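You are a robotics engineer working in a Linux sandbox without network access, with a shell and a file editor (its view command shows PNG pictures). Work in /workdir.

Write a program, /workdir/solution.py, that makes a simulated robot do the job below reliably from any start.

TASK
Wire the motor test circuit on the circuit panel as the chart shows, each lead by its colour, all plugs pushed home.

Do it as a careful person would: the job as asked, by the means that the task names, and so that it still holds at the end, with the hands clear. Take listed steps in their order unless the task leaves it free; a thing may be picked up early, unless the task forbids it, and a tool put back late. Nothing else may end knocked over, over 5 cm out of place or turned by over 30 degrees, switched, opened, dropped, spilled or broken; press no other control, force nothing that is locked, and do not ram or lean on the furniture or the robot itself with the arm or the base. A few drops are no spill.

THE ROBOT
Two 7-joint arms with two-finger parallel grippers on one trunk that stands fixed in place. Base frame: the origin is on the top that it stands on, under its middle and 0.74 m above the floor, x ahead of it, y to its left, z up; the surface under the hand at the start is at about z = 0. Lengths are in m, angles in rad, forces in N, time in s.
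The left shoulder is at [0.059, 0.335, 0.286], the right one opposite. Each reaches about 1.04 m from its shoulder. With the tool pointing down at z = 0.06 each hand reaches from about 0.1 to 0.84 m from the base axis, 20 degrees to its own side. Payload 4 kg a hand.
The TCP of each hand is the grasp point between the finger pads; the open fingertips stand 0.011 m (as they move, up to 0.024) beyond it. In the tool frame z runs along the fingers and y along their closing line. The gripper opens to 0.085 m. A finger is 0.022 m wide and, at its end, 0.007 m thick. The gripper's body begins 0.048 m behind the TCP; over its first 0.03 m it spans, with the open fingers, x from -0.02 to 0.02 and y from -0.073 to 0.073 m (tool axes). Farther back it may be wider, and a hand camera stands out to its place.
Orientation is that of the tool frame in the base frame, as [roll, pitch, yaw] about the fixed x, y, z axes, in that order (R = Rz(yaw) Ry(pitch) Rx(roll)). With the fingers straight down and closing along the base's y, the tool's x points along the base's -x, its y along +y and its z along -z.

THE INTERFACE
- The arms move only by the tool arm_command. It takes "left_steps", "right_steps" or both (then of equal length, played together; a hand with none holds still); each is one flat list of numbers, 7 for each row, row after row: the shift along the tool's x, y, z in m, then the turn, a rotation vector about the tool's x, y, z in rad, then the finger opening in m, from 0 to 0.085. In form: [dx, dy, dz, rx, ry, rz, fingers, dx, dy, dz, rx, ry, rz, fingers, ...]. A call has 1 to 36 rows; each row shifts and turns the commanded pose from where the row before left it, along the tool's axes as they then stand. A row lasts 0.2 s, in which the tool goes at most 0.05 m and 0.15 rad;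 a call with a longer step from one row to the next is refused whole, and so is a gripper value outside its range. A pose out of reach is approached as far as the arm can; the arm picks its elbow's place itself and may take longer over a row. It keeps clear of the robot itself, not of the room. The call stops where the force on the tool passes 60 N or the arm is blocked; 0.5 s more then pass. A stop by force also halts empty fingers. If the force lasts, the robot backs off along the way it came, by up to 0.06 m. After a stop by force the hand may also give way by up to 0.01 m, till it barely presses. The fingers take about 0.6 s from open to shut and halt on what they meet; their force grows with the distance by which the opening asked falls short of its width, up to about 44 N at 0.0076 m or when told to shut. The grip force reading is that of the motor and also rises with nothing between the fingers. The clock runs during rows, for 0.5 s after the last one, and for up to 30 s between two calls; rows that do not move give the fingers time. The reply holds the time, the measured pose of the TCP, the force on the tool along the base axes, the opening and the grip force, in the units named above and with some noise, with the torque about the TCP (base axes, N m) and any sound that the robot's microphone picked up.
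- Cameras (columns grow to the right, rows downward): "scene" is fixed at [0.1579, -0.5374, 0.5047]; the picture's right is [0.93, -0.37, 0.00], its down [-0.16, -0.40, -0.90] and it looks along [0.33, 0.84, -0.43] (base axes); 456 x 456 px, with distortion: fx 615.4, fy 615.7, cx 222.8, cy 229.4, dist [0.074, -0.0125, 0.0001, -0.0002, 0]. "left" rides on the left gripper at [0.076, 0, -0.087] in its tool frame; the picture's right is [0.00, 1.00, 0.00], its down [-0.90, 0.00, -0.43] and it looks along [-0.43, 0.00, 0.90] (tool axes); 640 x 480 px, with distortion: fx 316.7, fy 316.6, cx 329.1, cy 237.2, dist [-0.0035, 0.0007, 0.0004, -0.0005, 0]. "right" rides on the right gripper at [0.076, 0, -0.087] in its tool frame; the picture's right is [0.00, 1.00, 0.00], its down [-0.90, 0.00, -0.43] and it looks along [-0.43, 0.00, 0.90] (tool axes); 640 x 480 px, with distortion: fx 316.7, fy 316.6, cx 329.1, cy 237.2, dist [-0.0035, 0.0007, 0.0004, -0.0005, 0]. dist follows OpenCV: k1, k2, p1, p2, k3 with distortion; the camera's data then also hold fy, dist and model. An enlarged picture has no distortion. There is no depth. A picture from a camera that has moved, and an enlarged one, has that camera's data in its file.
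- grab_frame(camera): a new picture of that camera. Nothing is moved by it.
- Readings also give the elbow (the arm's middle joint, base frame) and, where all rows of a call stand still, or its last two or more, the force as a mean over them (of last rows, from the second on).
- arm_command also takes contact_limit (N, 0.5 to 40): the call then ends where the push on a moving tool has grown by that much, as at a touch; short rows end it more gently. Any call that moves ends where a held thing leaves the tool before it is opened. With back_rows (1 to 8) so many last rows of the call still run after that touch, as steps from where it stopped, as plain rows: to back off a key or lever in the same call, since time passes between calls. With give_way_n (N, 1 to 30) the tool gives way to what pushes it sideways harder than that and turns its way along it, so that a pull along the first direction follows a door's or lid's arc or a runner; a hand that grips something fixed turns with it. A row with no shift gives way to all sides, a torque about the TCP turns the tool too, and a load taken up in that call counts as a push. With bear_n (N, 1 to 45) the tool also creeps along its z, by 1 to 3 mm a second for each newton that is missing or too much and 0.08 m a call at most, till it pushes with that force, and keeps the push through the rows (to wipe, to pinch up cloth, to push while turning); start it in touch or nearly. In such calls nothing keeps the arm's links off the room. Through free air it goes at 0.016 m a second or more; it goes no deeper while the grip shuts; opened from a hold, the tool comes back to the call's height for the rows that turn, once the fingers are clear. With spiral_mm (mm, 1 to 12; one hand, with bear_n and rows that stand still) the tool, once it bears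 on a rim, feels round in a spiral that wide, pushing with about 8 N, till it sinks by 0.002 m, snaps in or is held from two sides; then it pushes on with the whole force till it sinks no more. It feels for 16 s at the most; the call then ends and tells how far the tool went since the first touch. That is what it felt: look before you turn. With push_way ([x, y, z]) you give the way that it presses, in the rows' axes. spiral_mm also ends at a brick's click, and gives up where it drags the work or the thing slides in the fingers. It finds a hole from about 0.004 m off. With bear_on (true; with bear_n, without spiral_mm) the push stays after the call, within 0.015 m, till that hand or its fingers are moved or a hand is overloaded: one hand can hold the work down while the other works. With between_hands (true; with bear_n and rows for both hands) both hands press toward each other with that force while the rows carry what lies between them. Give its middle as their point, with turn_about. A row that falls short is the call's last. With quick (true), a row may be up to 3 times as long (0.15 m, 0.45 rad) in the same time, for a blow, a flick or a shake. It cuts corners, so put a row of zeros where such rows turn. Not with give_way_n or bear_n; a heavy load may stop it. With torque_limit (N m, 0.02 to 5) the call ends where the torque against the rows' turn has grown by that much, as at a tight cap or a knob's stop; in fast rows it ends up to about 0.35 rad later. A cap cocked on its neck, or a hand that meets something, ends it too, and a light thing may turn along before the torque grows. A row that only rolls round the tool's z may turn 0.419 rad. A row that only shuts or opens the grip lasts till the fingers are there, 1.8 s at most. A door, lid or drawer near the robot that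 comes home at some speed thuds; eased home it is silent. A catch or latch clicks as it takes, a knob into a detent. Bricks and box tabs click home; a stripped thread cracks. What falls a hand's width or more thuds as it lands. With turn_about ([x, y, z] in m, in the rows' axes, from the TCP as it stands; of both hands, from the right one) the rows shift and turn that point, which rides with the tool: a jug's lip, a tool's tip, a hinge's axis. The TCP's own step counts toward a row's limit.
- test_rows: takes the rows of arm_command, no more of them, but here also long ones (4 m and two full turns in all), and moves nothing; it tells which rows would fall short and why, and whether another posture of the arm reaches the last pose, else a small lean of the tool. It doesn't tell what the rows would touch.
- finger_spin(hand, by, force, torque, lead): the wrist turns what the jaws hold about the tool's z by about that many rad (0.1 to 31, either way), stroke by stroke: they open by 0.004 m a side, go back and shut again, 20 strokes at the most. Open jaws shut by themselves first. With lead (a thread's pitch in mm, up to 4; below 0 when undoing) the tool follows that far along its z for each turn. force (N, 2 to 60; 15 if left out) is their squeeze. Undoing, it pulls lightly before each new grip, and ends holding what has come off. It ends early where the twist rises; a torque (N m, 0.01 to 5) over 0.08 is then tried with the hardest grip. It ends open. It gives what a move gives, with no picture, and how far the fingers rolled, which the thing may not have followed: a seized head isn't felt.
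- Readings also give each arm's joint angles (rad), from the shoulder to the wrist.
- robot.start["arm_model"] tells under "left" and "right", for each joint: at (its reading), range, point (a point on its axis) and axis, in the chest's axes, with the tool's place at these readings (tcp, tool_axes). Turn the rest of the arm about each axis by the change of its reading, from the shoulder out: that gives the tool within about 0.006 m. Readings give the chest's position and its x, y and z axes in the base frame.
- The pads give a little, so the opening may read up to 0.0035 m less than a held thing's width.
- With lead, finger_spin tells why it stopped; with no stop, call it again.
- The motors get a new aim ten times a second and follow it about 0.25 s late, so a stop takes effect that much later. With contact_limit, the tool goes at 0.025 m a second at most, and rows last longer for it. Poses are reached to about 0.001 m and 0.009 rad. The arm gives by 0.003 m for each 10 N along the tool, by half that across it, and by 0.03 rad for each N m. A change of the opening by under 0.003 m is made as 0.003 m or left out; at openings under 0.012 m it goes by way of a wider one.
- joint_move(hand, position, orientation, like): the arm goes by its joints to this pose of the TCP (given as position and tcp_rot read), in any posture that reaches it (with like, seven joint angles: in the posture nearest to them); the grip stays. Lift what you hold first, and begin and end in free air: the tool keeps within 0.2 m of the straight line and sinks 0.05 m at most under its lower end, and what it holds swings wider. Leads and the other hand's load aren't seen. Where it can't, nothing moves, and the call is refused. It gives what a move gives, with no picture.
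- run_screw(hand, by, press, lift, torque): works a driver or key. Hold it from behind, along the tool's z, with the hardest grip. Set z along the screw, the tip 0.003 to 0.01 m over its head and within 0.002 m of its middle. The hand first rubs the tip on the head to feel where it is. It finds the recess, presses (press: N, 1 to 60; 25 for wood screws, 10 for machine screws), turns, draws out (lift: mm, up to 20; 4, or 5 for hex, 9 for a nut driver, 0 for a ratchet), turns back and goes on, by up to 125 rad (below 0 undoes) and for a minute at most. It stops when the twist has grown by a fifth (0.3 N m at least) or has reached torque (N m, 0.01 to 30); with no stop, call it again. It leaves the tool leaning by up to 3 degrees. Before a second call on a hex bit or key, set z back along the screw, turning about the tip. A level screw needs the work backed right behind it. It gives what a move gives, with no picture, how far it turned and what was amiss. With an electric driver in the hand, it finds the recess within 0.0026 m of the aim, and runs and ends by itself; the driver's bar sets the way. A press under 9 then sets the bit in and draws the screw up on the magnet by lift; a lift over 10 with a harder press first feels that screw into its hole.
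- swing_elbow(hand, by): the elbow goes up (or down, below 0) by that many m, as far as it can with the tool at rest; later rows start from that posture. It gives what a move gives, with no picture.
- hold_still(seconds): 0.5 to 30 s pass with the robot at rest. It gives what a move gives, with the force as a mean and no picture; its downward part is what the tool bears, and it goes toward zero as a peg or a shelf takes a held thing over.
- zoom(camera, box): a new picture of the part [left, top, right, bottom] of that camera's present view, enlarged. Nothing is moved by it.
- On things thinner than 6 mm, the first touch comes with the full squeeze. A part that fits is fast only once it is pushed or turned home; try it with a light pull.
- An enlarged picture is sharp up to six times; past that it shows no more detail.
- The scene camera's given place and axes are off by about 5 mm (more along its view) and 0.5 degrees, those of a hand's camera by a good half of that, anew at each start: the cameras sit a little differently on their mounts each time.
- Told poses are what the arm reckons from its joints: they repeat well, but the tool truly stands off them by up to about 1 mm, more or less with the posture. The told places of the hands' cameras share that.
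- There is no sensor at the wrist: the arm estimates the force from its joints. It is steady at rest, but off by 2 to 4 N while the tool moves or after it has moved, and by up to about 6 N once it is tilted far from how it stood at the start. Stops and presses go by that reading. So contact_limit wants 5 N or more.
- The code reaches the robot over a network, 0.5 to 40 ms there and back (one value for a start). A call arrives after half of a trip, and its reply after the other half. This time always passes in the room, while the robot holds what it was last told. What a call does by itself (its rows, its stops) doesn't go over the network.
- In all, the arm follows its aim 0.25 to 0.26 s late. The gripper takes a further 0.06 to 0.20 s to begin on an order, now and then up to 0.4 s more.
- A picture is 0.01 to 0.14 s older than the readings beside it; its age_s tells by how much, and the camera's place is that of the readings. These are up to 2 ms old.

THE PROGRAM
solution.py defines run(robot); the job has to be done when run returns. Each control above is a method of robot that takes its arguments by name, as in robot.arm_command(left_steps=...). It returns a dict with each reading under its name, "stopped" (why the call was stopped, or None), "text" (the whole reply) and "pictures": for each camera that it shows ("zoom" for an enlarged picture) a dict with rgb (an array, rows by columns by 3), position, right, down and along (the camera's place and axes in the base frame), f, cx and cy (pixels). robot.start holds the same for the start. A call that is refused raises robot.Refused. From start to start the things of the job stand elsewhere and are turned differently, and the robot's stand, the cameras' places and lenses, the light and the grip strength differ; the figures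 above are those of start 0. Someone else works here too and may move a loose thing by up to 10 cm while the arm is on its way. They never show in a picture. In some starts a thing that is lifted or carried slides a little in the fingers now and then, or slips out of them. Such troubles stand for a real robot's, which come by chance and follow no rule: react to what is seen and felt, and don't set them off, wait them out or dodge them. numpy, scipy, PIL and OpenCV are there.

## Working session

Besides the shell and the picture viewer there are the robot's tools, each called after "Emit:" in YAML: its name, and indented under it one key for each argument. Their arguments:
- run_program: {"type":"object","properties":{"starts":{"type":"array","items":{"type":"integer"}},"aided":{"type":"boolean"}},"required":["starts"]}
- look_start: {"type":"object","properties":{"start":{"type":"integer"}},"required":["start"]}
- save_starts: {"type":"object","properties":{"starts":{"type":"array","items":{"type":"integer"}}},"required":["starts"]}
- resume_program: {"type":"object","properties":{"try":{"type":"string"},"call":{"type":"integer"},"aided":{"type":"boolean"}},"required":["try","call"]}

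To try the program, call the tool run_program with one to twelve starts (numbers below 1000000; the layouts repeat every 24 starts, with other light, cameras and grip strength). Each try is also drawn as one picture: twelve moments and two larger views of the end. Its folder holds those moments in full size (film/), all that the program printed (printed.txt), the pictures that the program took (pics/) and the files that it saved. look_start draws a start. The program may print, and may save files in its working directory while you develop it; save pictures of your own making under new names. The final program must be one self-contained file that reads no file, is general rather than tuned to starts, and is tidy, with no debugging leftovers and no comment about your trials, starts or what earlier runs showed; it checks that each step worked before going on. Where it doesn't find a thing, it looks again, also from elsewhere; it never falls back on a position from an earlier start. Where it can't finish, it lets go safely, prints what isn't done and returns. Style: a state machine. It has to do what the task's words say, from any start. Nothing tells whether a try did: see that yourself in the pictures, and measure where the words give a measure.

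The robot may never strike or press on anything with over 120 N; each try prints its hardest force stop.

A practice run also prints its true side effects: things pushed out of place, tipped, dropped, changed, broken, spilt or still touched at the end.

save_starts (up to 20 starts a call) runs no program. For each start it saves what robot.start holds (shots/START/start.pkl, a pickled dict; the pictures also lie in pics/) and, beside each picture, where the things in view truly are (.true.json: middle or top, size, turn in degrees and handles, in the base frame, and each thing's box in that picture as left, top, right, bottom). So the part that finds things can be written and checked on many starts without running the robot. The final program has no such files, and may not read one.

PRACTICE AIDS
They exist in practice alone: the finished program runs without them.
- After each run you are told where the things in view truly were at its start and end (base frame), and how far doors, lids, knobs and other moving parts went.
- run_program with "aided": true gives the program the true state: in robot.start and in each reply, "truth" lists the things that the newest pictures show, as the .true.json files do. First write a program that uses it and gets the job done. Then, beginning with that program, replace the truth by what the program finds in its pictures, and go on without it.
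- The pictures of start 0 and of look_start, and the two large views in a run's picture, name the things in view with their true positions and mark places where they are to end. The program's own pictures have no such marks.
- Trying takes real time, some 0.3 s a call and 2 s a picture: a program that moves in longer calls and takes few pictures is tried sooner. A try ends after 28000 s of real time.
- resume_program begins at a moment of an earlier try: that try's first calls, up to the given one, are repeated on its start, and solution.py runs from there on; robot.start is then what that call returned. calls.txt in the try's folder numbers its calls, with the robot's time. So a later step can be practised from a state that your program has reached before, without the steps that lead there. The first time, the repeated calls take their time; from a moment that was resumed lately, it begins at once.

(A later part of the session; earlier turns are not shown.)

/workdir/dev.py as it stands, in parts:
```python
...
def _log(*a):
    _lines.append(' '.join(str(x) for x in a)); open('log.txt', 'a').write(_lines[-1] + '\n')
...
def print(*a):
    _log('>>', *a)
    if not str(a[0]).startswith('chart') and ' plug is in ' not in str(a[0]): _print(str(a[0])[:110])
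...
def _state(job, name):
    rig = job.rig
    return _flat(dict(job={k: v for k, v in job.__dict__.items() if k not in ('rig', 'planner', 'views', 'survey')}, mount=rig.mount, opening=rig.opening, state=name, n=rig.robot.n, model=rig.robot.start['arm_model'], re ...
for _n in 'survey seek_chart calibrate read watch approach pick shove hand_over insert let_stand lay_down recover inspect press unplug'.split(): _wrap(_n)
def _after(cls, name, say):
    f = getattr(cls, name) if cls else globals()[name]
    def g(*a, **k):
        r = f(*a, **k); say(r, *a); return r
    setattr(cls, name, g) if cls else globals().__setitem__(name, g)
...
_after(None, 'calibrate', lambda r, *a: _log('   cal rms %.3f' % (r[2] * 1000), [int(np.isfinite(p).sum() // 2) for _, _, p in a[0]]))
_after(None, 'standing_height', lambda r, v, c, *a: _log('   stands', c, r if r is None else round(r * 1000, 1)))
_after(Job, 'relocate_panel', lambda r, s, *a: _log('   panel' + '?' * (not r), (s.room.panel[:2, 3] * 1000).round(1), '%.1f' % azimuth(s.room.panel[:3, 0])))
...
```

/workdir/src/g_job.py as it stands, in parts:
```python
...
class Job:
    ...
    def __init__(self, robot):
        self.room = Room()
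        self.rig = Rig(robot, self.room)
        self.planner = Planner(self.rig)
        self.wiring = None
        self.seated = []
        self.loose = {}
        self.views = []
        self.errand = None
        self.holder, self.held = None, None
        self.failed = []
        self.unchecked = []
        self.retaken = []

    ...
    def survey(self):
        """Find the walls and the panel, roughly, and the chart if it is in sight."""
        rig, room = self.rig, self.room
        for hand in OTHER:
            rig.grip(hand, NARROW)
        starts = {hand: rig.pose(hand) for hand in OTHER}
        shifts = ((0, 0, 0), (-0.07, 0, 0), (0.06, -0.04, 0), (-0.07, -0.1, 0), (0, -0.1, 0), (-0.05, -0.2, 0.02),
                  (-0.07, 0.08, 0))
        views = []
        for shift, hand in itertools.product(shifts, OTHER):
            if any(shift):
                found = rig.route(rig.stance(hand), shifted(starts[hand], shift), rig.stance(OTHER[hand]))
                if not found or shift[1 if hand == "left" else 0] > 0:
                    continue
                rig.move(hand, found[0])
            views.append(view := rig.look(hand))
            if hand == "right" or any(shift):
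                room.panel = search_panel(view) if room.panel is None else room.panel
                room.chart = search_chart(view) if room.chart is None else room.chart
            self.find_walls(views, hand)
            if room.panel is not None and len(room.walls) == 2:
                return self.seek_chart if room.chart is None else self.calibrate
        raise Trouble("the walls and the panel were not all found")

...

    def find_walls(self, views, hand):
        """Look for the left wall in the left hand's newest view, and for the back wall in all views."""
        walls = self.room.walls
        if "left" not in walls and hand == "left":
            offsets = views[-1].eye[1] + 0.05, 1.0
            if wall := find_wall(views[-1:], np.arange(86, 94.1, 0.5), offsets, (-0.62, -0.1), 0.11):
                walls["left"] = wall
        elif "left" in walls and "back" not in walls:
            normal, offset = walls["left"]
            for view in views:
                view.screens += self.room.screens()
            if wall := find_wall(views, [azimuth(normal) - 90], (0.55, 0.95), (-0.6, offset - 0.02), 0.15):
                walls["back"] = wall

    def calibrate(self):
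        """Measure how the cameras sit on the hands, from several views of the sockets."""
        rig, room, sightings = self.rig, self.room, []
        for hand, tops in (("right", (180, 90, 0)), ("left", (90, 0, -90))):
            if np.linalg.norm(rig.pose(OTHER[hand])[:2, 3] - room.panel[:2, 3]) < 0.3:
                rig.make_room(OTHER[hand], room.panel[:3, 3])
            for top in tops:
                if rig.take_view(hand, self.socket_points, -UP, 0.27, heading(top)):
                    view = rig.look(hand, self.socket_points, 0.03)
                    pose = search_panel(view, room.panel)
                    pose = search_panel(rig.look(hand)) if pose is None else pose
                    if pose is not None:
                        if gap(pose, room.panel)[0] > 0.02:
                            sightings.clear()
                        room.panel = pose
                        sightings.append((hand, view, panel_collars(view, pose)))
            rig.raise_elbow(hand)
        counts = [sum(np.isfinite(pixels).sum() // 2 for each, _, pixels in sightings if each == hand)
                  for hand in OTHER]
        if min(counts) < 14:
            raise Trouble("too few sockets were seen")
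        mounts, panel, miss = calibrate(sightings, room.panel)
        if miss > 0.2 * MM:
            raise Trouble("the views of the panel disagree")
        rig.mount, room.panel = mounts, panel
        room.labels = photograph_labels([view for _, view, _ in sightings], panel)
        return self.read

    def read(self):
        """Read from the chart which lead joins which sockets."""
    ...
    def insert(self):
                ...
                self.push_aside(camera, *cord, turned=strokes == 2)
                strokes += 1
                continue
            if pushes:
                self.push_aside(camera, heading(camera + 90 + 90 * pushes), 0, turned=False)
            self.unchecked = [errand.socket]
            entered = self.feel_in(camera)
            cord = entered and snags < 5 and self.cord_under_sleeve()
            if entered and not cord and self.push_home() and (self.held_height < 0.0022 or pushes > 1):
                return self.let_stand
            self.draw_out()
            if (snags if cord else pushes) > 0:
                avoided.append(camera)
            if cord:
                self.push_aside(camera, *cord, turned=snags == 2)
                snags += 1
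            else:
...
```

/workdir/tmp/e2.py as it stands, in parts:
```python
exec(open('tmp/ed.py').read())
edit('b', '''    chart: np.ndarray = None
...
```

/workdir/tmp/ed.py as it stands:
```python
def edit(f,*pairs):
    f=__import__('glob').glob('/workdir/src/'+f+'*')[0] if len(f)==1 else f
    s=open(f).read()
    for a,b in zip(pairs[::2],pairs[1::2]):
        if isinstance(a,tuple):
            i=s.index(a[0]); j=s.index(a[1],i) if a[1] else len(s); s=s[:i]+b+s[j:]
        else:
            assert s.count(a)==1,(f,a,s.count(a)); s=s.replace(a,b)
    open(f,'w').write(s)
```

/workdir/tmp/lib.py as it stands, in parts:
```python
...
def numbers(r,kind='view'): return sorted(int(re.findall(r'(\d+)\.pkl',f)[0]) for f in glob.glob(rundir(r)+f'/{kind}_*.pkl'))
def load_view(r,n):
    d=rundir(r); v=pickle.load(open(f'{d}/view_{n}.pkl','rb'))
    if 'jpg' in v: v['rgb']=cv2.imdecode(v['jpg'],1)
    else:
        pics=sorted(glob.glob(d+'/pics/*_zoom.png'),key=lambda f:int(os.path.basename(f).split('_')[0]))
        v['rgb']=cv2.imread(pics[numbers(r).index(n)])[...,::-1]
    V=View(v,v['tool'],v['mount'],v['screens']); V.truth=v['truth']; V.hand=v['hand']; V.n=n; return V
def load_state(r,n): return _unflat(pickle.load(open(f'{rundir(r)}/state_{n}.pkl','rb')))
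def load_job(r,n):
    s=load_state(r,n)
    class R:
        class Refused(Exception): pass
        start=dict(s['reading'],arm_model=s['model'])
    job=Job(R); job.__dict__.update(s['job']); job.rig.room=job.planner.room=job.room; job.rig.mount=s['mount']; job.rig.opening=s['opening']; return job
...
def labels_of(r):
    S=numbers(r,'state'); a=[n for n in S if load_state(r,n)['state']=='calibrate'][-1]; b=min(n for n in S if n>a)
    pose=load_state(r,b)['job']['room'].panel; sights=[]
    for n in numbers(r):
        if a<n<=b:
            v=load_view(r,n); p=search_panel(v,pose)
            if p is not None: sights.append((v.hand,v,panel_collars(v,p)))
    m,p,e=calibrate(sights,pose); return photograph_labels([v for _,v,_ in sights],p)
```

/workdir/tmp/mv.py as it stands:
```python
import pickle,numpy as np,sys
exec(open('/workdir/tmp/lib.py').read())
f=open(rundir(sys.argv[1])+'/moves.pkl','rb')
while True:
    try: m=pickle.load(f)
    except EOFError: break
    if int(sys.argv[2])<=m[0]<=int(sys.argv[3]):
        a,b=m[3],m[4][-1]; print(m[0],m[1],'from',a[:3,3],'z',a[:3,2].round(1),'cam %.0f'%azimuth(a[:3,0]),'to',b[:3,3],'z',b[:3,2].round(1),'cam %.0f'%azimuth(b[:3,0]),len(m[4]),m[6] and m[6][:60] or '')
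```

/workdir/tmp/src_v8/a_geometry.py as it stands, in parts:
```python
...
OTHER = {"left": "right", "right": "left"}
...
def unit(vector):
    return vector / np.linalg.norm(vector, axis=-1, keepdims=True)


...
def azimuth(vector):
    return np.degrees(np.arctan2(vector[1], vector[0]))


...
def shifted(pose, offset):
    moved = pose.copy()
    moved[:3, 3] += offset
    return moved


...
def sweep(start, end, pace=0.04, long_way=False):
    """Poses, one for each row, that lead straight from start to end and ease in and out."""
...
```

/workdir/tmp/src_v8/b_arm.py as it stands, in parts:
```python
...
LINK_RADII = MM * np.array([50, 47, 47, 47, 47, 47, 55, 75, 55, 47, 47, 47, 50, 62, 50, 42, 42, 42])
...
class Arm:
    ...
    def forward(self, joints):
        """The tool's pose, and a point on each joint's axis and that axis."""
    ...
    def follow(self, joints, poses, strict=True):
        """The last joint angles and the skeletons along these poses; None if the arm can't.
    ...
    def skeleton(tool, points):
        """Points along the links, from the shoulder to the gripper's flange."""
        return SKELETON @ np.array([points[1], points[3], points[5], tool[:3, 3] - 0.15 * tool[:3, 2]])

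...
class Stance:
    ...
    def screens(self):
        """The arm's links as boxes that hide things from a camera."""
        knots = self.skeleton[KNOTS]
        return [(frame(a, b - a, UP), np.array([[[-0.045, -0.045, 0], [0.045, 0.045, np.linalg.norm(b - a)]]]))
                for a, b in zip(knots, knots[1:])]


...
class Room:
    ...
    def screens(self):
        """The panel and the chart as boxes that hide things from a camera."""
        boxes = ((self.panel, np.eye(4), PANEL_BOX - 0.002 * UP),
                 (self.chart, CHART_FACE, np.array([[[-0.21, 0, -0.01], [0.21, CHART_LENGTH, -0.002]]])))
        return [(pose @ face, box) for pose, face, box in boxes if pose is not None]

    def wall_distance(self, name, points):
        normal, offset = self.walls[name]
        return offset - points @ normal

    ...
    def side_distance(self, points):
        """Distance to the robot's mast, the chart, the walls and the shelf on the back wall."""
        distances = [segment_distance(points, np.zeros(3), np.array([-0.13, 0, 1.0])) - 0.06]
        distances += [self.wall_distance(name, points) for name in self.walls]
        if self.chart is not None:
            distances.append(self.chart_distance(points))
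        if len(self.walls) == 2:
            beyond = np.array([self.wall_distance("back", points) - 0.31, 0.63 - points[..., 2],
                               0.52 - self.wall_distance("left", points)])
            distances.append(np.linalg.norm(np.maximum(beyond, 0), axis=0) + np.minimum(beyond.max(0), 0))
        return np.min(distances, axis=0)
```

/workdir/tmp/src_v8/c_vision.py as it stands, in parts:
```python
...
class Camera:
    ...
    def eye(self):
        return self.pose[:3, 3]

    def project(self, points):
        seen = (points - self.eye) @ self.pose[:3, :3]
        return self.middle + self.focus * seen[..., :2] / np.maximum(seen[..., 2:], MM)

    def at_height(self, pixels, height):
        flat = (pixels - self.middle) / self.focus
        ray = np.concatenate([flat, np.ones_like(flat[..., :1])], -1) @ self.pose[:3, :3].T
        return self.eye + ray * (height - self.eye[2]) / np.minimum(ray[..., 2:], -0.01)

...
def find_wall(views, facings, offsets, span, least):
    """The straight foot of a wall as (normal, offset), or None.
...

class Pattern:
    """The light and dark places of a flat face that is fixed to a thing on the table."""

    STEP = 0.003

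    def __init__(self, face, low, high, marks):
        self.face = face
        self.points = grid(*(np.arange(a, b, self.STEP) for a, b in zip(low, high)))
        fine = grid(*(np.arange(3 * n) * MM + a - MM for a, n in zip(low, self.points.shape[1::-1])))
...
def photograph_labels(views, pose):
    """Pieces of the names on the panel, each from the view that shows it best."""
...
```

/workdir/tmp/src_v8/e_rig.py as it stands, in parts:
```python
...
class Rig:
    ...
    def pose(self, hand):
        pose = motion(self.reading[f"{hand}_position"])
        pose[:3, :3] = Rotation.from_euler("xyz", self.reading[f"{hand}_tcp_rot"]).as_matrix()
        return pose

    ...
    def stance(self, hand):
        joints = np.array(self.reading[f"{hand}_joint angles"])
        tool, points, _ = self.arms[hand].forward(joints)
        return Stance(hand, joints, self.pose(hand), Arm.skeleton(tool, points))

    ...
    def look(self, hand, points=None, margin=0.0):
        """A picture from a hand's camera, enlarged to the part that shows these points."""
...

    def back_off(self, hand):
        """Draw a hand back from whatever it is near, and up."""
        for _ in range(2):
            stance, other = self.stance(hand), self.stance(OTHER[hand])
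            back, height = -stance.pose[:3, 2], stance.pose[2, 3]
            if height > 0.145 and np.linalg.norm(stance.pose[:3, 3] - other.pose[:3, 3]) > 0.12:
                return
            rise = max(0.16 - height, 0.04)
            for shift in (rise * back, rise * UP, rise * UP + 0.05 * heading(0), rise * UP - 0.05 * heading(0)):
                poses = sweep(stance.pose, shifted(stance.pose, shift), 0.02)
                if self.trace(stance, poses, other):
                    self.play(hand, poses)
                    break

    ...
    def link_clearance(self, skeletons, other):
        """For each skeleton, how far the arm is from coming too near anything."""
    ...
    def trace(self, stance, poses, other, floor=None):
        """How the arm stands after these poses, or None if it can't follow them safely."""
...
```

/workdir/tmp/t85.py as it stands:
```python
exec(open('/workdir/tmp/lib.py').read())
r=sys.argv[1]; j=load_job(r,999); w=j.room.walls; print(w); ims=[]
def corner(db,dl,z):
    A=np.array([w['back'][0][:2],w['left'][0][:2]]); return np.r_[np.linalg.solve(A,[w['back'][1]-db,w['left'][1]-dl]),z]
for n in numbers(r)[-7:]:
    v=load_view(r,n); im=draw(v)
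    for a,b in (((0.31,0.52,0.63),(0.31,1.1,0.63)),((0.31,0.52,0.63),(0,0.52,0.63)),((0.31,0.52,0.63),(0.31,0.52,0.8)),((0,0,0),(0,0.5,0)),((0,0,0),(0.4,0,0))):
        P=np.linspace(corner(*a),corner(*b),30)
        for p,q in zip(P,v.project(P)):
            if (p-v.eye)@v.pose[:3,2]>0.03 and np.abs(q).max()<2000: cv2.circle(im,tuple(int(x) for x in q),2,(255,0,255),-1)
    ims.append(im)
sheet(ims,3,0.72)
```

View /workdir/tmp/a.png

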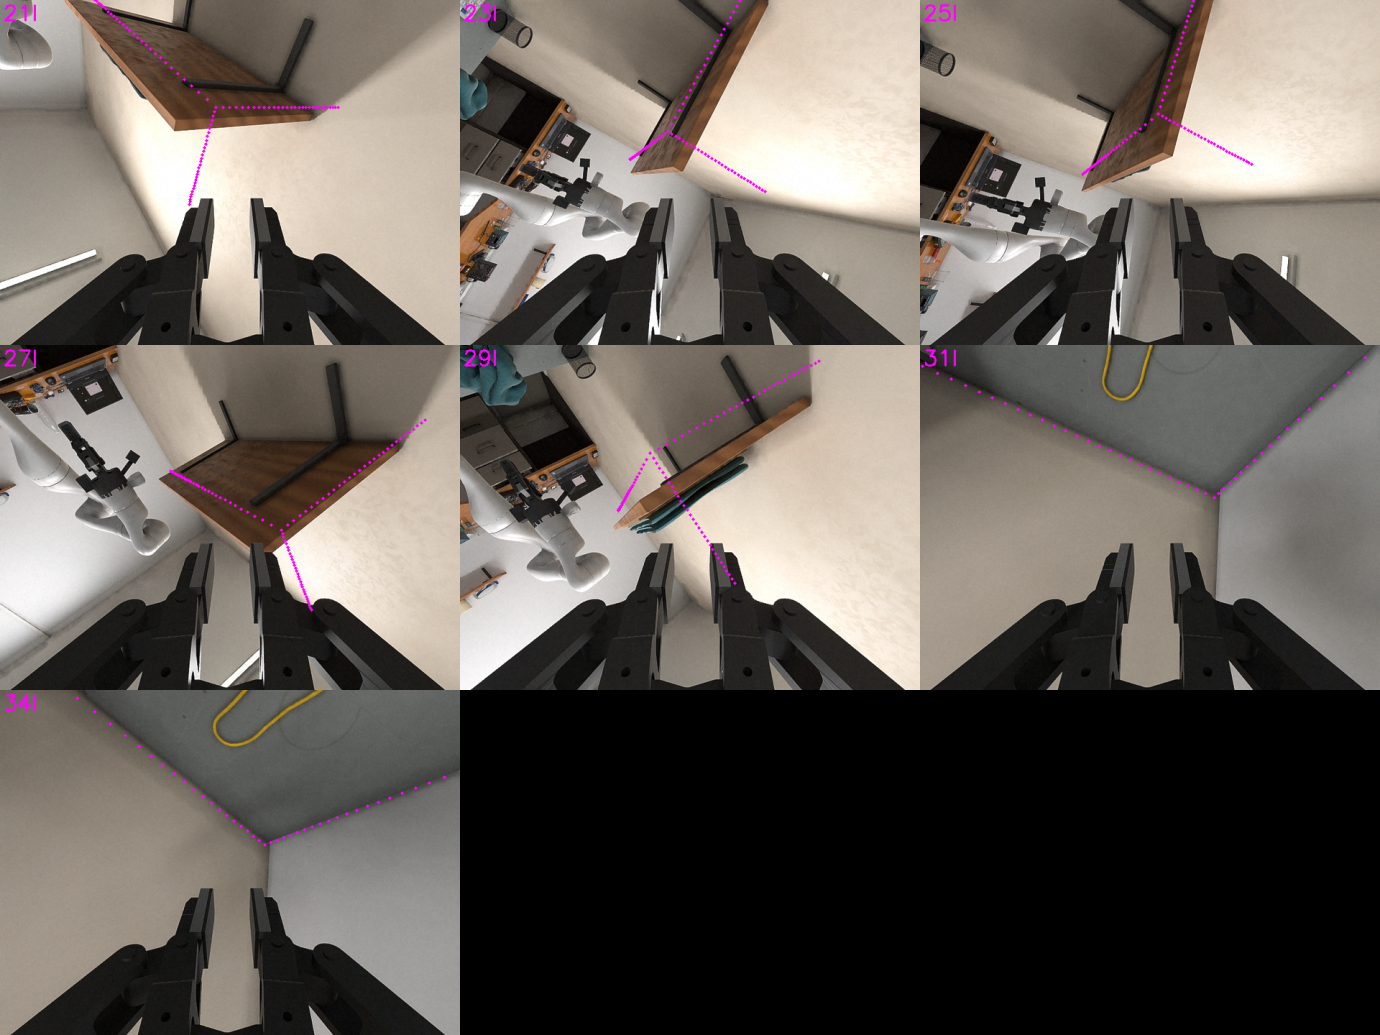

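```bash
cd /workdir; export OMP_NUM_THREADS=1 OPENBLAS_NUM_THREADS=1; cat > tmp/t86.py <<'E'
exec(open('/workdir/tmp/lib.py').read())
def tri(r,obs):
    A=[];b=[];V=[]
    for n,p in obs.items():
        v=load_view(r,n); d=unit(v.pose[:3,:3]@np.r_[(np.array(p)/0.72-v.middle)/v.focus,1]); M=np.eye(3)-np.outer(d,d); A.append(M); b.append(M@v.eye); V.append((v,p))
    x=np.linalg.lstsq(np.vstack(A),np.concatenate(b),rcond=None)[0]; return x,[np.round(v.project(x)*0.72-p,1).tolist() for v,p in V]
r='039:164'
print('under front-left',tri(r,{21:(175,120),23:(212,166),25:(243,152)}))
print('top front-left',tri(r,{21:(175,130),23:(222,172),25:(252,155)}))
print('under back-left',tri(r,{21:(313,113),27:(403,97),29:(347,52)}))
print('bracket tip',tri(r,{21:(185,84),27:(253,157)}))
print('bracket foot',tri(r,{21:(309,19),27:(333,19),29:(265,13)}))
print('front right',tri(r,{23:(171,173),25:(163,190),27:(160,134)}))
print('floor corner',tri(r,{31:(297,151),34:(266,154)}))
for n,p in {31:(297,151),34:(266,154)}.items(): print(load_view(r,n).at_height(np.array(p)/0.72,0))
E
python tmp/t86.py; python tmp/t85.py 039:159
```

```text
under front-left (array([0.33 , 0.14 , 0.662]), [[0.9, -0.3], [0.3, 0.6], [-0.3, 0.3]])
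top front-left (array([0.331, 0.141, 0.677]), [[0.1, 0.4], [-0.3, -0.9], [0.1, 0.8]])
under back-left (array([0.664, 0.137, 0.664]), [[1.8, 1.2], [-3.8, 0.3], [0.5, -0.4]])
bracket tip (array([0.415, 0.005, 0.669]), [[-0.2, -0.3], [0.3, 0.1]])
bracket foot (array([0.657, 0.029, 0.51 ]), [[1.5, 0.5], [-1.4, 0.2], [-0.2, 0.6]])
front right (array([ 0.333, -0.542,  0.664]), [[0.3, -0.3], [-0.5, 0.1], [0.0, 0.4]])
floor corner (array([ 0.669,  0.699, -0.008]), [[-0.2, 0.5], [0.3, -0.4]])
[0.661 0.693 0.   ]
[0.663 0.69  0.   ]
{'left': (array([ 0.,  1., -0.]), np.float64(0.6942795308594972)), 'back': (array([ 1.,  0., -0.]), np.float64(0.7180000000000002))}
```

View /workdir/tmp/a.png

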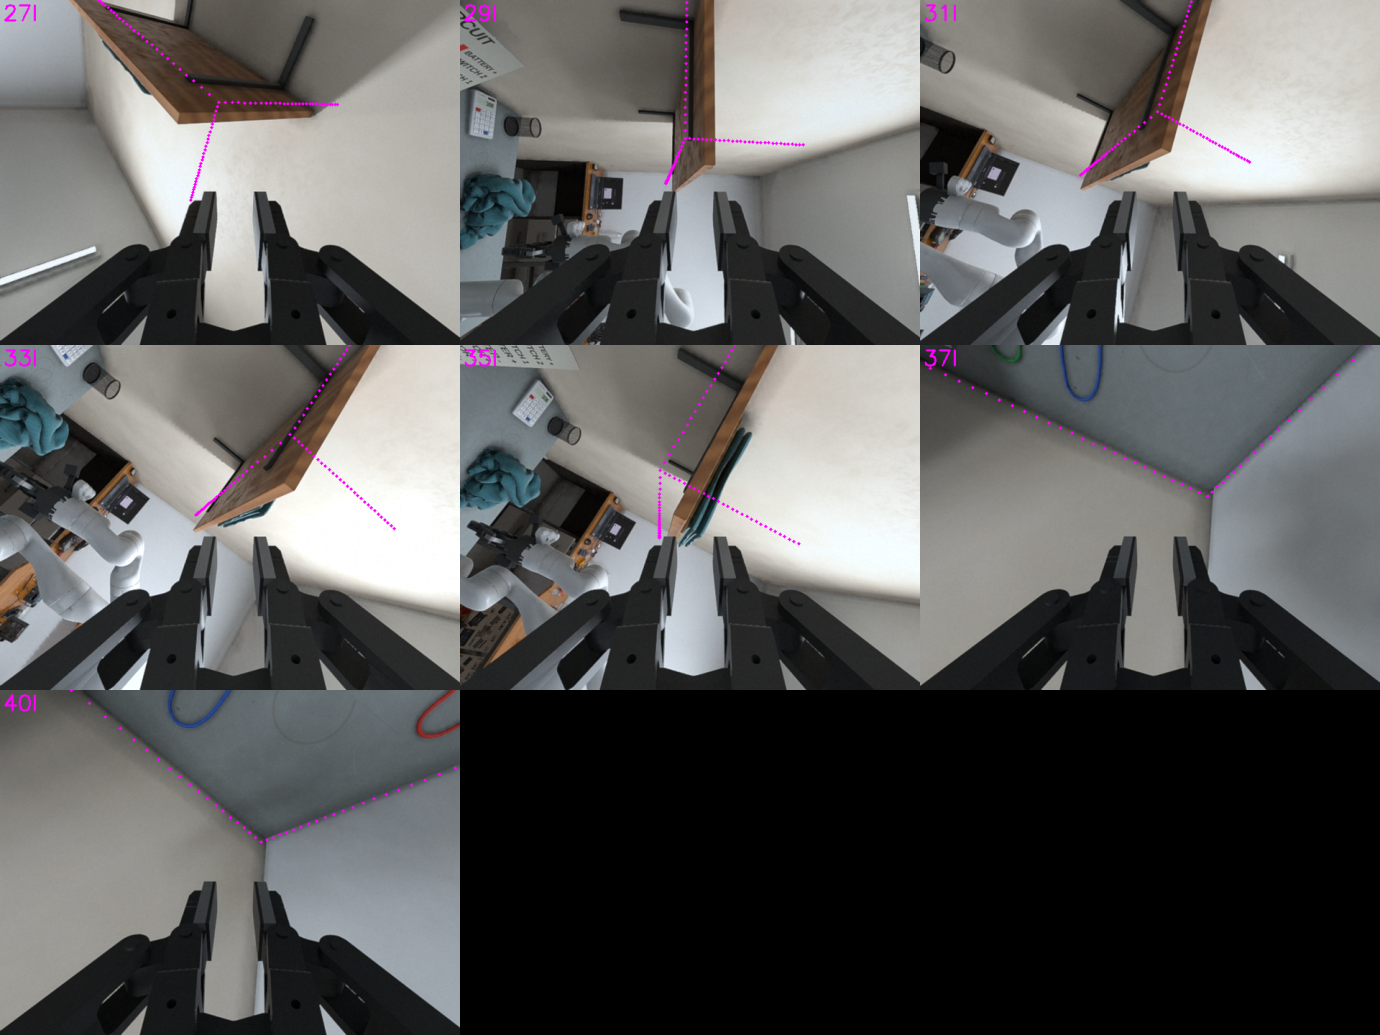

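```bash
cd /workdir; export OMP_NUM_THREADS=1 OPENBLAS_NUM_THREADS=1; cat > tmp/t87.py <<'E'
exec(open('/workdir/tmp/lib.py').read())
def shelf(p,back,left):
    lo=np.array([back-0.33,left-1.235,0.662]); hi=np.array([back,left-0.552,0.677])
    return np.linalg.norm(np.maximum(np.maximum(lo-p,p-hi),0),axis=-1)
for r,n,q,back,left in (('039:159',999,[0.396,0.614,-1.028,1.255,0.586,1.515,1.784],0.71,0.692),('039:164',999,[0.026, 0.517, -1.367, 2.267, 0.845, 0.597, 2.752],0.66,0.692),('039:164',999,[0.052, 0.483, -1.295, 2.265, 0.81, 0.557, 2.798],0.66,0.692),('039:164',999,[0.068, 0.522, -0.654, 2.398, 1.21, -0.459, -0.3],0.66,0.442)):
    j=load_job(r,n); a=j.rig.arms['right']; t,p,_=a.forward(np.array(q)); sk=a.skeleton(t,p)
    print(r,t[:3,3],sk[13],(1000*shelf(sk,back,left)).round()[5:16])
print(LINK_RADII[5:16])
for d in sorted(glob.glob('/workdir/runs/03[48]_start*')):
    r=os.path.basename(d).replace('_start',':'); j=load_job(r,0); S=numbers(r,'state'); w=load_state(r,S[-1])['job']['room'].walls
    back=0.66 if w['back'][1]<0.69 else 0.71
    print(r,int(r[4:])%24,[(h,j.rig.pose(h)[:3,3].round(2).tolist(),(1000*shelf(j.rig.stance(h).skeleton,back,w['left'][1])).min().round(),int(shelf(j.rig.stance(h).skeleton,back,w['left'][1]).argmin())) for h in OTHER])
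E
python tmp/t87.py; python tmp/mv.py 038:159 0 4; python - <<'E'
exec(open('/workdir/tmp/lib.py').read())
j=load_job('038:159',4); print(j.rig.stance('right').skeleton[7:16], j.rig.stance('right').joints)
E
```

```text
039:159 [0.37  0.065 0.318] [0.347 0.062 0.627] [205. 151. 101.  92.  82.  73.  64.  56.  48.  81. 118.]
039:164 [ 0.199 -0.006  0.163] [ 0.194 -0.099  0.458] [168. 113.  68.  88. 116. 146. 178. 211. 245. 277. 310.]
039:164 [ 0.207 -0.005  0.161] [ 0.198 -0.098  0.456] [172. 120.  80.  95. 119. 148. 179. 212. 245. 277. 311.]
039:164 [0.269 0.051 0.172] [ 0.285 -0.187  0.37 ] [167. 112.  64.  83. 119. 160. 205. 250. 296. 321. 347.]
[0.047 0.055 0.075 0.055 0.047 0.047 0.047 0.05  0.062 0.05  0.042]
034:120 0 [('left', [0.43, 0.52, 0.32], np.float64(287.0), 8), ('right', [0.37, 0.04, 0.23], np.float64(105.0), 11)]
034:121 1 [('left', [0.46, 0.58, 0.29], np.float64(206.0), 7), ('right', [0.38, 0.01, 0.23], np.float64(74.0), 10)]
034:122 2 [('left', [0.46, 0.59, 0.27], np.float64(285.0), 7), ('right', [0.38, 0.01, 0.23], np.float64(102.0), 11)]
034:123 3 [('left', [0.4, 0.43, 0.31], np.float64(267.0), 10), ('right', [0.37, 0.05, 0.3], np.float64(58.0), 13)]
034:127 7 [('left', [0.42, 0.46, 0.25], np.float64(269.0), 9), ('right', [0.37, 0.04, 0.27], np.float64(80.0), 12)]
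034:129 9 [('left', [0.43, 0.62, 0.26], np.float64(232.0), 7), ('right', [0.37, 0.05, 0.28], np.float64(74.0), 12)]
034:132 12 [('left', [0.39, 0.49, 0.29], np.float64(278.0), 9), ('right', [0.37, 0.03, 0.23], np.float64(104.0), 11)]
034:134 14 [('left', [0.38, 0.55, 0.31], np.float64(319.0), 8), ('right', [0.37, 0.05, 0.26], np.float64(86.0), 12)]
034:135 15 [('left', [0.39, 0.6, 0.33], np.float64(335.0), 7), ('right', [0.38, 0.02, 0.23], np.float64(104.0), 11)]
034:136 16 [('left', [0.36, 0.51, 0.34], np.float64(254.0), 9), ('right', [0.37, 0.04, 0.26], np.float64(64.0), 11)]
034:138 18 [('left', [0.38, 0.39, 0.32], np.float64(255.0), 13), ('right', [0.37, 0.06, 0.28], np.float64(71.0), 13)]
034:139 19 [('left', [0.47, 0.5, 0.28], np.float64(233.0), 7), ('right', [0.38, 0.03, 0.23], np.float64(104.0), 11)]
038:146 2 [('left', [0.44, 0.53, 0.35], np.float64(269.0), 8), ('right', [0.45, 0.09, 0.3], np.float64(52.0), 11)]
038:148 4 [('left', [0.33, 0.32, 0.32], np.float64(397.0), 10), ('right', [0.38, -0.02, 0.27], np.float64(58.0), 11)]
038:149 5 [('left', [0.41, 0.36, 0.32], np.float64(463.0), 11), ('right', [0.38, -0.01, 0.28], np.float64(51.0), 11)]
038:151 7 [('left', [0.36, 0.56, 0.36], np.float64(332.0), 8), ('right', [0.38, 0.02, 0.26], np.float64(86.0), 12)]
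038:154 10 [('left', [0.35, 0.3, 0.35], np.float64(252.0), 7), ('right', [0.37, -0.03, 0.28], np.float64(46.0), 11)]
038:155 11 [('left', [0.32, 0.33, 0.28], np.float64(260.0), 7), ('right', [0.38, 0.02, 0.33], np.float64(52.0), 11)]
038:156 12 [('left', [0.43, 0.46, 0.29], np.float64(195.0), 8), ('right', [0.37, 0.03, 0.23], np.float64(105.0), 11)]
038:158 14 [('left', [0.43, 0.49, 0.34], np.float64(279.0), 9), ('right', [0.38, 0.03, 0.26], np.float64(83.0), 12)]
038:159 15 [('left', [0.46, 0.59, 0.3], np.float64(273.0), 7), ('right', [0.37, 0.07, 0.31], np.float64(44.0), 13)]
038:164 20 [('left', [0.38, 0.57, 0.36], np.float64(300.0), 7), ('right', [0.37, 0.03, 0.23], np.float64(78.0), 10)]
038:165 21 [('left', [0.46, 0.51, 0.35], np.float64(184.0), 7), ('right', [0.37, 0.04, 0.23], np.float64(77.0), 10)]
038:167 23 [('left', [0.26, 0.27, 0.29], np.float64(397.0), 13), ('right', [0.38, -0.02, 0.33], np.float64(46.0), 11)]
[[ 0.299 -0.238  0.62 ]
 [ 0.311 -0.187  0.619]
 [ 0.323 -0.136  0.619]
 [ 0.335 -0.085  0.619]
 [ 0.346 -0.034  0.619]
 [ 0.358  0.017  0.619]
 [ 0.37   0.068  0.619]
 [ 0.37   0.068  0.579]
 [ 0.37   0.068  0.539]] [ 0.4    0.668 -1.031  1.201  0.56   1.559  1.813]
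```

```bash
cd /workdir; export OMP_NUM_THREADS=1 OPENBLAS_NUM_THREADS=1; cat > tmp/t88.py <<'E'
exec(open('/workdir/tmp/lib.py').read())
for d in sorted(glob.glob('/workdir/runs/03[48]_start*')):
    r=os.path.basename(d).replace('_start',':'); S=numbers(r,'state'); st={n:load_state(r,n)['state'] for n in S[:6]}
    cal=[n for n in st if st[n]=='calibrate'][0]; rd=[n for n in st if st[n]=='read'][0]; j=load_job(r,rd); w=j.room.walls
    first=min(n for n in st if n>0)
    out=[]
    for hi in (first,rd):
        vs=[load_view(r,n) for n in numbers(r) if n<=hi]
        for v in vs: v.pose=v.tool@j.rig.mount[v.hand]; v.screens+=j.room.screens()
        t=time.time()
        L=find_wall(vs,azimuth(w['left'][0])+np.arange(-1,1.1,0.25),(w['left'][1]-0.04,w['left'][1]+0.04),(-0.62,-0.1),0.11)
        B=L and find_wall(vs,[azimuth(L[0])-90],(w['back'][1]-0.05,w['back'][1]+0.05),(-0.6,L[1]-0.02),0.15)
        out.append('%.2f %.3f %s (%d, %.1fs)'%(azimuth(L[0]),L[1],B and '%.3f'%B[1],len(vs),time.time()-t) if L else None)
    print(r,int(r[4:])%24,'%.1f %.3f %.3f'%(azimuth(w['left'][0]),w['left'][1],w['back'][1]),out)
E
python tmp/t88.py 2>&1 | grep -v Warn
```

```text
034:120 0 89.5 0.695 0.709 ['89.75 0.694 0.707 (6, 1.0s)', '89.75 0.694 0.707 (12, 1.8s)']
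034:121 1 89.5 0.750 0.655 ['90.00 0.743 0.659 (2, 0.3s)', '90.00 0.743 0.659 (8, 1.2s)']
034:122 2 89.5 0.696 0.709 ['90.00 0.692 0.710 (12, 1.9s)', '89.50 0.695 0.707 (21, 3.0s)']
034:123 3 90.5 0.683 0.712 ['89.75 0.691 0.710 (3, 0.4s)', '89.75 0.691 0.710 (9, 1.3s)']
034:127 7 91.0 0.681 0.718 ['90.25 0.689 0.707 (2, 0.3s)', '90.25 0.689 0.707 (8, 1.1s)']
034:129 9 89.5 0.795 0.712 ['89.75 0.794 0.710 (2, 0.3s)', '89.75 0.794 0.710 (8, 1.2s)']
034:132 12 89.0 0.701 0.709 ['89.75 0.694 0.710 (9, 1.2s)', '89.75 0.694 0.710 (15, 2.0s)']
034:134 14 90.0 0.695 0.709 ['89.75 0.697 0.707 (10, 1.4s)', '90.25 0.691 0.713 (21, 3.6s)']
034:135 15 90.0 0.691 0.709 ['90.25 0.693 0.713 (10, 1.4s)', '90.25 0.693 0.713 (16, 2.7s)']
034:136 16 90.0 0.741 0.661 ['89.75 0.743 0.659 (2, 0.3s)', '89.75 0.743 0.659 (8, 1.2s)']
034:138 18 89.5 0.690 0.715 ['89.75 0.692 0.710 (4, 0.6s)', '89.75 0.692 0.710 (10, 1.5s)']
034:139 19 90.5 0.693 0.721 ['90.25 0.689 0.713 (6, 0.9s)', '90.25 0.689 0.713 (12, 1.8s)']
038:146 2 90.0 0.698 0.712 ['90.25 0.691 0.713 (2, 0.3s)', '90.25 0.691 0.713 (8, 1.3s)']
038:148 4 90.0 0.443 0.664 ['90.50 0.442 0.662 (2, 0.3s)', '90.50 0.442 0.662 (8, 1.3s)']
038:149 5 90.0 0.442 0.661 ['90.00 0.444 0.659 (2, 0.5s)', '90.00 0.444 0.659 (8, 1.3s)']
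038:151 7 90.0 0.693 0.715 ['90.25 0.692 0.713 (2, 0.3s)', '90.25 0.692 0.710 (9, 1.2s)']
038:154 10 89.5 0.451 0.658 ['90.25 0.441 0.662 (2, 0.3s)', '90.25 0.441 0.662 (8, 1.2s)']
038:155 11 90.5 0.442 0.661 ['90.00 0.444 0.662 (2, 0.3s)', '90.00 0.444 0.662 (8, 1.2s)']
038:156 12 89.5 0.694 0.709 ['89.75 0.693 0.710 (2, 0.3s)', '90.25 0.690 0.710 (9, 1.3s)']
038:158 14 90.0 0.691 0.712 ['90.25 0.690 0.713 (2, 0.3s)', '90.25 0.690 0.710 (9, 1.3s)']
038:159 15 90.0 0.694 0.721 ['89.75 0.696 0.710 (2, 0.3s)', '89.75 0.696 0.710 (9, 1.2s)']
038:164 20 90.5 0.687 0.673 ['90.25 0.692 0.665 (2, 0.3s)', '90.25 0.692 0.665 (8, 1.2s)']
038:165 21 90.0 0.745 0.661 ['89.75 0.744 0.659 (2, 0.3s)', '89.75 0.744 0.659 (8, 1.3s)']
038:167 23 89.0 0.441 0.655 ['90.00 0.443 0.662 (2, 0.3s)', '90.00 0.443 0.662 (8, 1.3s)']
```

```bash
cd /workdir; export OMP_NUM_THREADS=1 OPENBLAS_NUM_THREADS=1; cat > tmp/e1.py <<'E'
exec(open('tmp/ed.py').read())
edit('b', '''self.wall_distance("back", points) - 0.31, 0.63 - points[..., 2],
                               0.52 - self''', '''self.wall_distance("back", points) - 0.33, 0.655 - points[..., 2],
                               0.54 - self''')
edit('e', '''    def back_off(self, hand):''', '''    def duck(self, hand):
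        """Lower a hand whose arm stands close under the shelf."""
        stance, other = self.stance(hand), self.stance(OTHER[hand])
        path = sweep(stance.pose, shifted(stance.pose, (-0.02, 0, min(0.22 - stance.pose[2, 3], -0.02))), 0.02)
        if self.link_clearance(stance.skeleton[None], None) < 0 and self.trace(stance, path, other):
            self.play(hand, path)

    def back_off(self, hand):''')
edit('g', '''        self.views = []
''', '''        self.surveyed = []
        self.views = []
''', '''        shifts = ((0, 0, 0), (-0.07, 0, 0), (0.06, -0.04, 0), (-0.07, -0.1, 0), (0, -0.1, 0), (-0.05, -0.2, 0.02),
                  (-0.07, 0.08, 0))
        views = []
''', '''        shifts = ((0, 0, 0), (-0.07, 0, -0.02), (0.06, -0.04, -0.02), (-0.07, -0.1, -0.02), (0, -0.1, -0.02),
                  (-0.05, -0.2, -0.01), (-0.07, 0.08, -0.01))
''', '''            views.append(view := rig.look(hand))
''', '''            self.surveyed.append((hand, view := rig.look(hand)))
''', '''            self.find_walls(views, hand)
            if room.panel is not None and len(room.walls) == 2:
''', '''            self.find_walls(hand)
            if room.panel is not None and len(room.walls) == 2:
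                rig.duck("right")
''', ('''    def find_walls(self, views, hand):''', '''    def calibrate(self):'''), '''    def survey_views(self):
        """The survey's views, with all that is known by now of the cameras' seats and of what hides things."""
        for hand, view in self.surveyed:
            view.pose = view.tool @ self.rig.mount[hand]
            view.screens += self.room.screens()
        return [view for _, view in self.surveyed]

    def find_walls(self, hand):
        """Look for the left wall in the left hand's newest view, and for the back wall in all views."""
        walls, newest = self.room.walls, self.surveyed[-1][1]
        if "left" not in walls and hand == "left":
            if wall := find_left_wall([newest], np.arange(86, 94.1, 0.5), (newest.eye[1] + 0.05, 1.0)):
                walls["left"] = wall
        elif "left" in walls and "back" not in walls:
            if wall := find_back_wall(self.survey_views(), walls["left"], (0.55, 0.95)):
                walls["back"] = wall

    def refine_walls(self):
        walls, views, around = self.room.walls, self.survey_views(), np.array([-0.045, 0.045])
        facings = azimuth(walls["left"][0]) + np.arange(-1, 1.1, 0.25)
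        walls["left"] = find_left_wall(views, facings, walls["left"][1] + around) or walls["left"]
        walls["back"] = find_back_wall(views, walls["left"], walls["back"][1] + around) or walls["back"]

''', '''        room.labels = photograph_labels([view for _, view, _ in sightings], panel)
''', '''        room.labels = photograph_labels([view for _, view, _ in sightings], panel)
        self.refine_walls()
''', '''(self.held_height < 0.0022 or pushes > 1)''', '''(self.held_height < 0.0027 or pushes > 1)''')
edit('c', '''class Pattern:''', '''def find_left_wall(views, facings, offsets):
    return find_wall(views, facings, offsets, (-0.62, -0.1), 0.11)


def find_back_wall(views, left_wall, offsets):
    normal, end = left_wall
    return find_wall(views, [azimuth(normal) - 90], offsets, (-0.6, end - 0.02), 0.15)


class Pattern:''')
s=open('dev.py').read(); s=s.replace("'views', 'survey')","'views', 'survey', 'surveyed')"); s=s.replace("_after(None, 'standing_height'","_after(Job, 'refine_walls', lambda r, s: _log('   walls %.3f %.3f' % (s.room.walls['back'][1], s.room.walls['left'][1])))\n_after(None, 'standing_height'"); open('dev.py','w').write(s)
E
python tmp/e1.py; cat > tmp/t89.py <<'E'
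exec(open('/workdir/tmp/lib.py').read())
def shelf(p,back,left):
    lo=np.array([back-0.33,left-1.235,0.662]); hi=np.array([back,left-0.552,0.677])
    return np.linalg.norm(np.maximum(np.maximum(lo-p,p-hi),0),axis=-1)
for d in sorted(glob.glob('/workdir/runs/03[1248]_start*')):
    r=os.path.basename(d).replace('_start',':'); S=numbers(r,'state'); j=load_job(r,S[1]); w=j.room.walls
    if len(w)<2: continue
    back=0.66 if w['back'][1]<0.69 else 0.71
    st=j.rig.stance('right'); out=[]
    def play(hand,path):
        f=j.rig.arms['right'].follow(st.joints,path); sk=np.concatenate([st.skeleton[None],f[1]])
        out.append((1000*(shelf(sk,back,w['left'][1])-LINK_RADII).min(1)).round())
    j.rig.play=play; j.rig.duck('right')
    print(r,st.pose[:3,3].round(2),'%.0f'%(1000*j.rig.link_clearance(st.skeleton[None],None)[0]),out)
E
python tmp/t89.py
```

```text
031:30 [0.3  0.05 0.23] 41 []
031:32 [ 0.37 -0.06  0.23] 26 []
031:45 [0.38 0.01 0.23] 7 []
031:52 [ 0.37 -0.04  0.26] -20 [array([10., 15., 26., 37., 40.])]
031:58 [0.38 0.02 0.32] -20 [array([11., 13., 19., 24., 30., 36., 43., 46.])]
031:59 [0.38 0.01 0.33] -30 [array([ 2.,  5., 11., 19., 26., 32., 39., 43.])]
031:61 [0.38 0.01 0.23] 8 []
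031:71 [0.38 0.02 0.28] -35 []
032:34 [ 0.46 -0.04  0.26] -27 []
032:41 [0.37 0.05 0.26] -13 [array([16., 21., 32., 41., 45.])]
032:46 [0.38 0.01 0.23] 29 []
032:53 [ 0.38 -0.01  0.35] -26 [array([ 2.,  2.,  5., 11., 19., 29., 40., 49., 52.])]
032:69 [0.38 0.   0.23] 6 []
032:76 [ 0.37 -0.05  0.29] -26 [array([-1.,  4., 15., 26., 38., 44.])]
032:82 [ 0.38 -0.    0.31] -26 [array([-4.,  0., 10., 21., 32., 40., 44.])]
032:95 [ 0.37 -0.03  0.31] -28 [array([-1.,  3., 13., 23., 34., 45., 51.])]
034:120 [0.3  0.04 0.23] 54 []
034:121 [0.38 0.01 0.23] -2 [array([27., 31., 38., 42.])]
034:122 [0.31 0.09 0.23] 53 []
034:123 [0.37 0.05 0.3 ] -31 [array([-4.,  6., 25., 44., 64., 73.])]
034:127 [0.37 0.04 0.27] -2 [array([24., 32., 48., 65., 73.])]
034:129 [0.37 0.05 0.28] -12 [array([14., 21., 36., 51., 66., 73.])]
034:132 [ 0.37 -0.07  0.23] 27 []
034:134 [0.3  0.13 0.26] 33 []
034:135 [ 0.38 -0.08  0.23] 28 []
034:136 [0.37 0.04 0.26] -10 [array([17., 22., 32., 40., 43.])]
034:138 [0.3  0.06 0.28] 24 []
034:139 [0.3  0.03 0.23] 60 []
038:146 [0.45 0.09 0.3 ] -34 [array([-7.,  3., 23., 37., 48., 53.])]
038:148 [ 0.38 -0.02  0.27] -17 [array([11., 17., 28., 37., 41.])]
038:149 [ 0.38 -0.01  0.28] -26 [array([ 4.,  9., 20., 30., 37., 40.])]
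038:151 [0.38 0.02 0.26] 7 []
038:154 [ 0.37 -0.03  0.28] -28 [array([-1.,  4., 15., 26., 37., 40.])]
038:155 [0.38 0.02 0.33] -27 [array([ 5.,  7., 12., 20., 25., 31., 39., 43.])]
038:156 [0.37 0.03 0.23] 30 []
038:158 [0.38 0.03 0.26] 1 []
038:159 [0.37 0.07 0.31] -40 []
038:164 [0.37 0.03 0.23] 13 []
038:165 [0.37 0.04 0.23] 5 []
038:167 [ 0.38 -0.02  0.33] -31 [array([-1.,  2.,  9., 17., 27., 38., 49., 55.])]
```

```bash
cd /workdir; wc -l src/*.py; cat build.sh; ls runs | tail -20; cat tmp/ed.py
```

```text
   183 src/a_geometry.py
   204 src/b_arm.py
   367 src/c_vision.py
   333 src/d_plugs.py
   383 src/e_rig.py
   274 src/f_plans.py
   777 src/g_job.py
  2521 total
#!/bin/bash
# build.sh [dev]
cd /workdir; python - "$@" <<'P'
import glob,sys
s='\n\n\n'.join(open(f).read().strip('\n') for f in sorted(glob.glob('src/*.py')))+'\n'
for extra in sys.argv[1:]: s+=open(extra+'.py').read()
open('solution.py','w').write(s); compile(s,'solution.py','exec'); print(s.count('\n'),'lines')
P
034_start136
034_start138
034_start139
035_start127
036_start127
037_start127
038_start146
038_start148
038_start149
038_start151
038_start154
038_start155
038_start156
038_start158
038_start159
038_start164
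038_start165
038_start167
039_start159
039_start164
def edit(f,*pairs):
    f=__import__('glob').glob('/workdir/src/'+f+'*')[0] if len(f)==1 else f
    s=open(f).read()
    for a,b in zip(pairs[::2],pairs[1::2]):
        if isinstance(a,tuple):
            i=s.index(a[0]); j=s.index(a[1],i) if a[1] else len(s); s=s[:i]+b+s[j:]
        else:
            assert s.count(a)==1,(f,a,s.count(a)); s=s.replace(a,b)
    open(f,'w').write(s)
```

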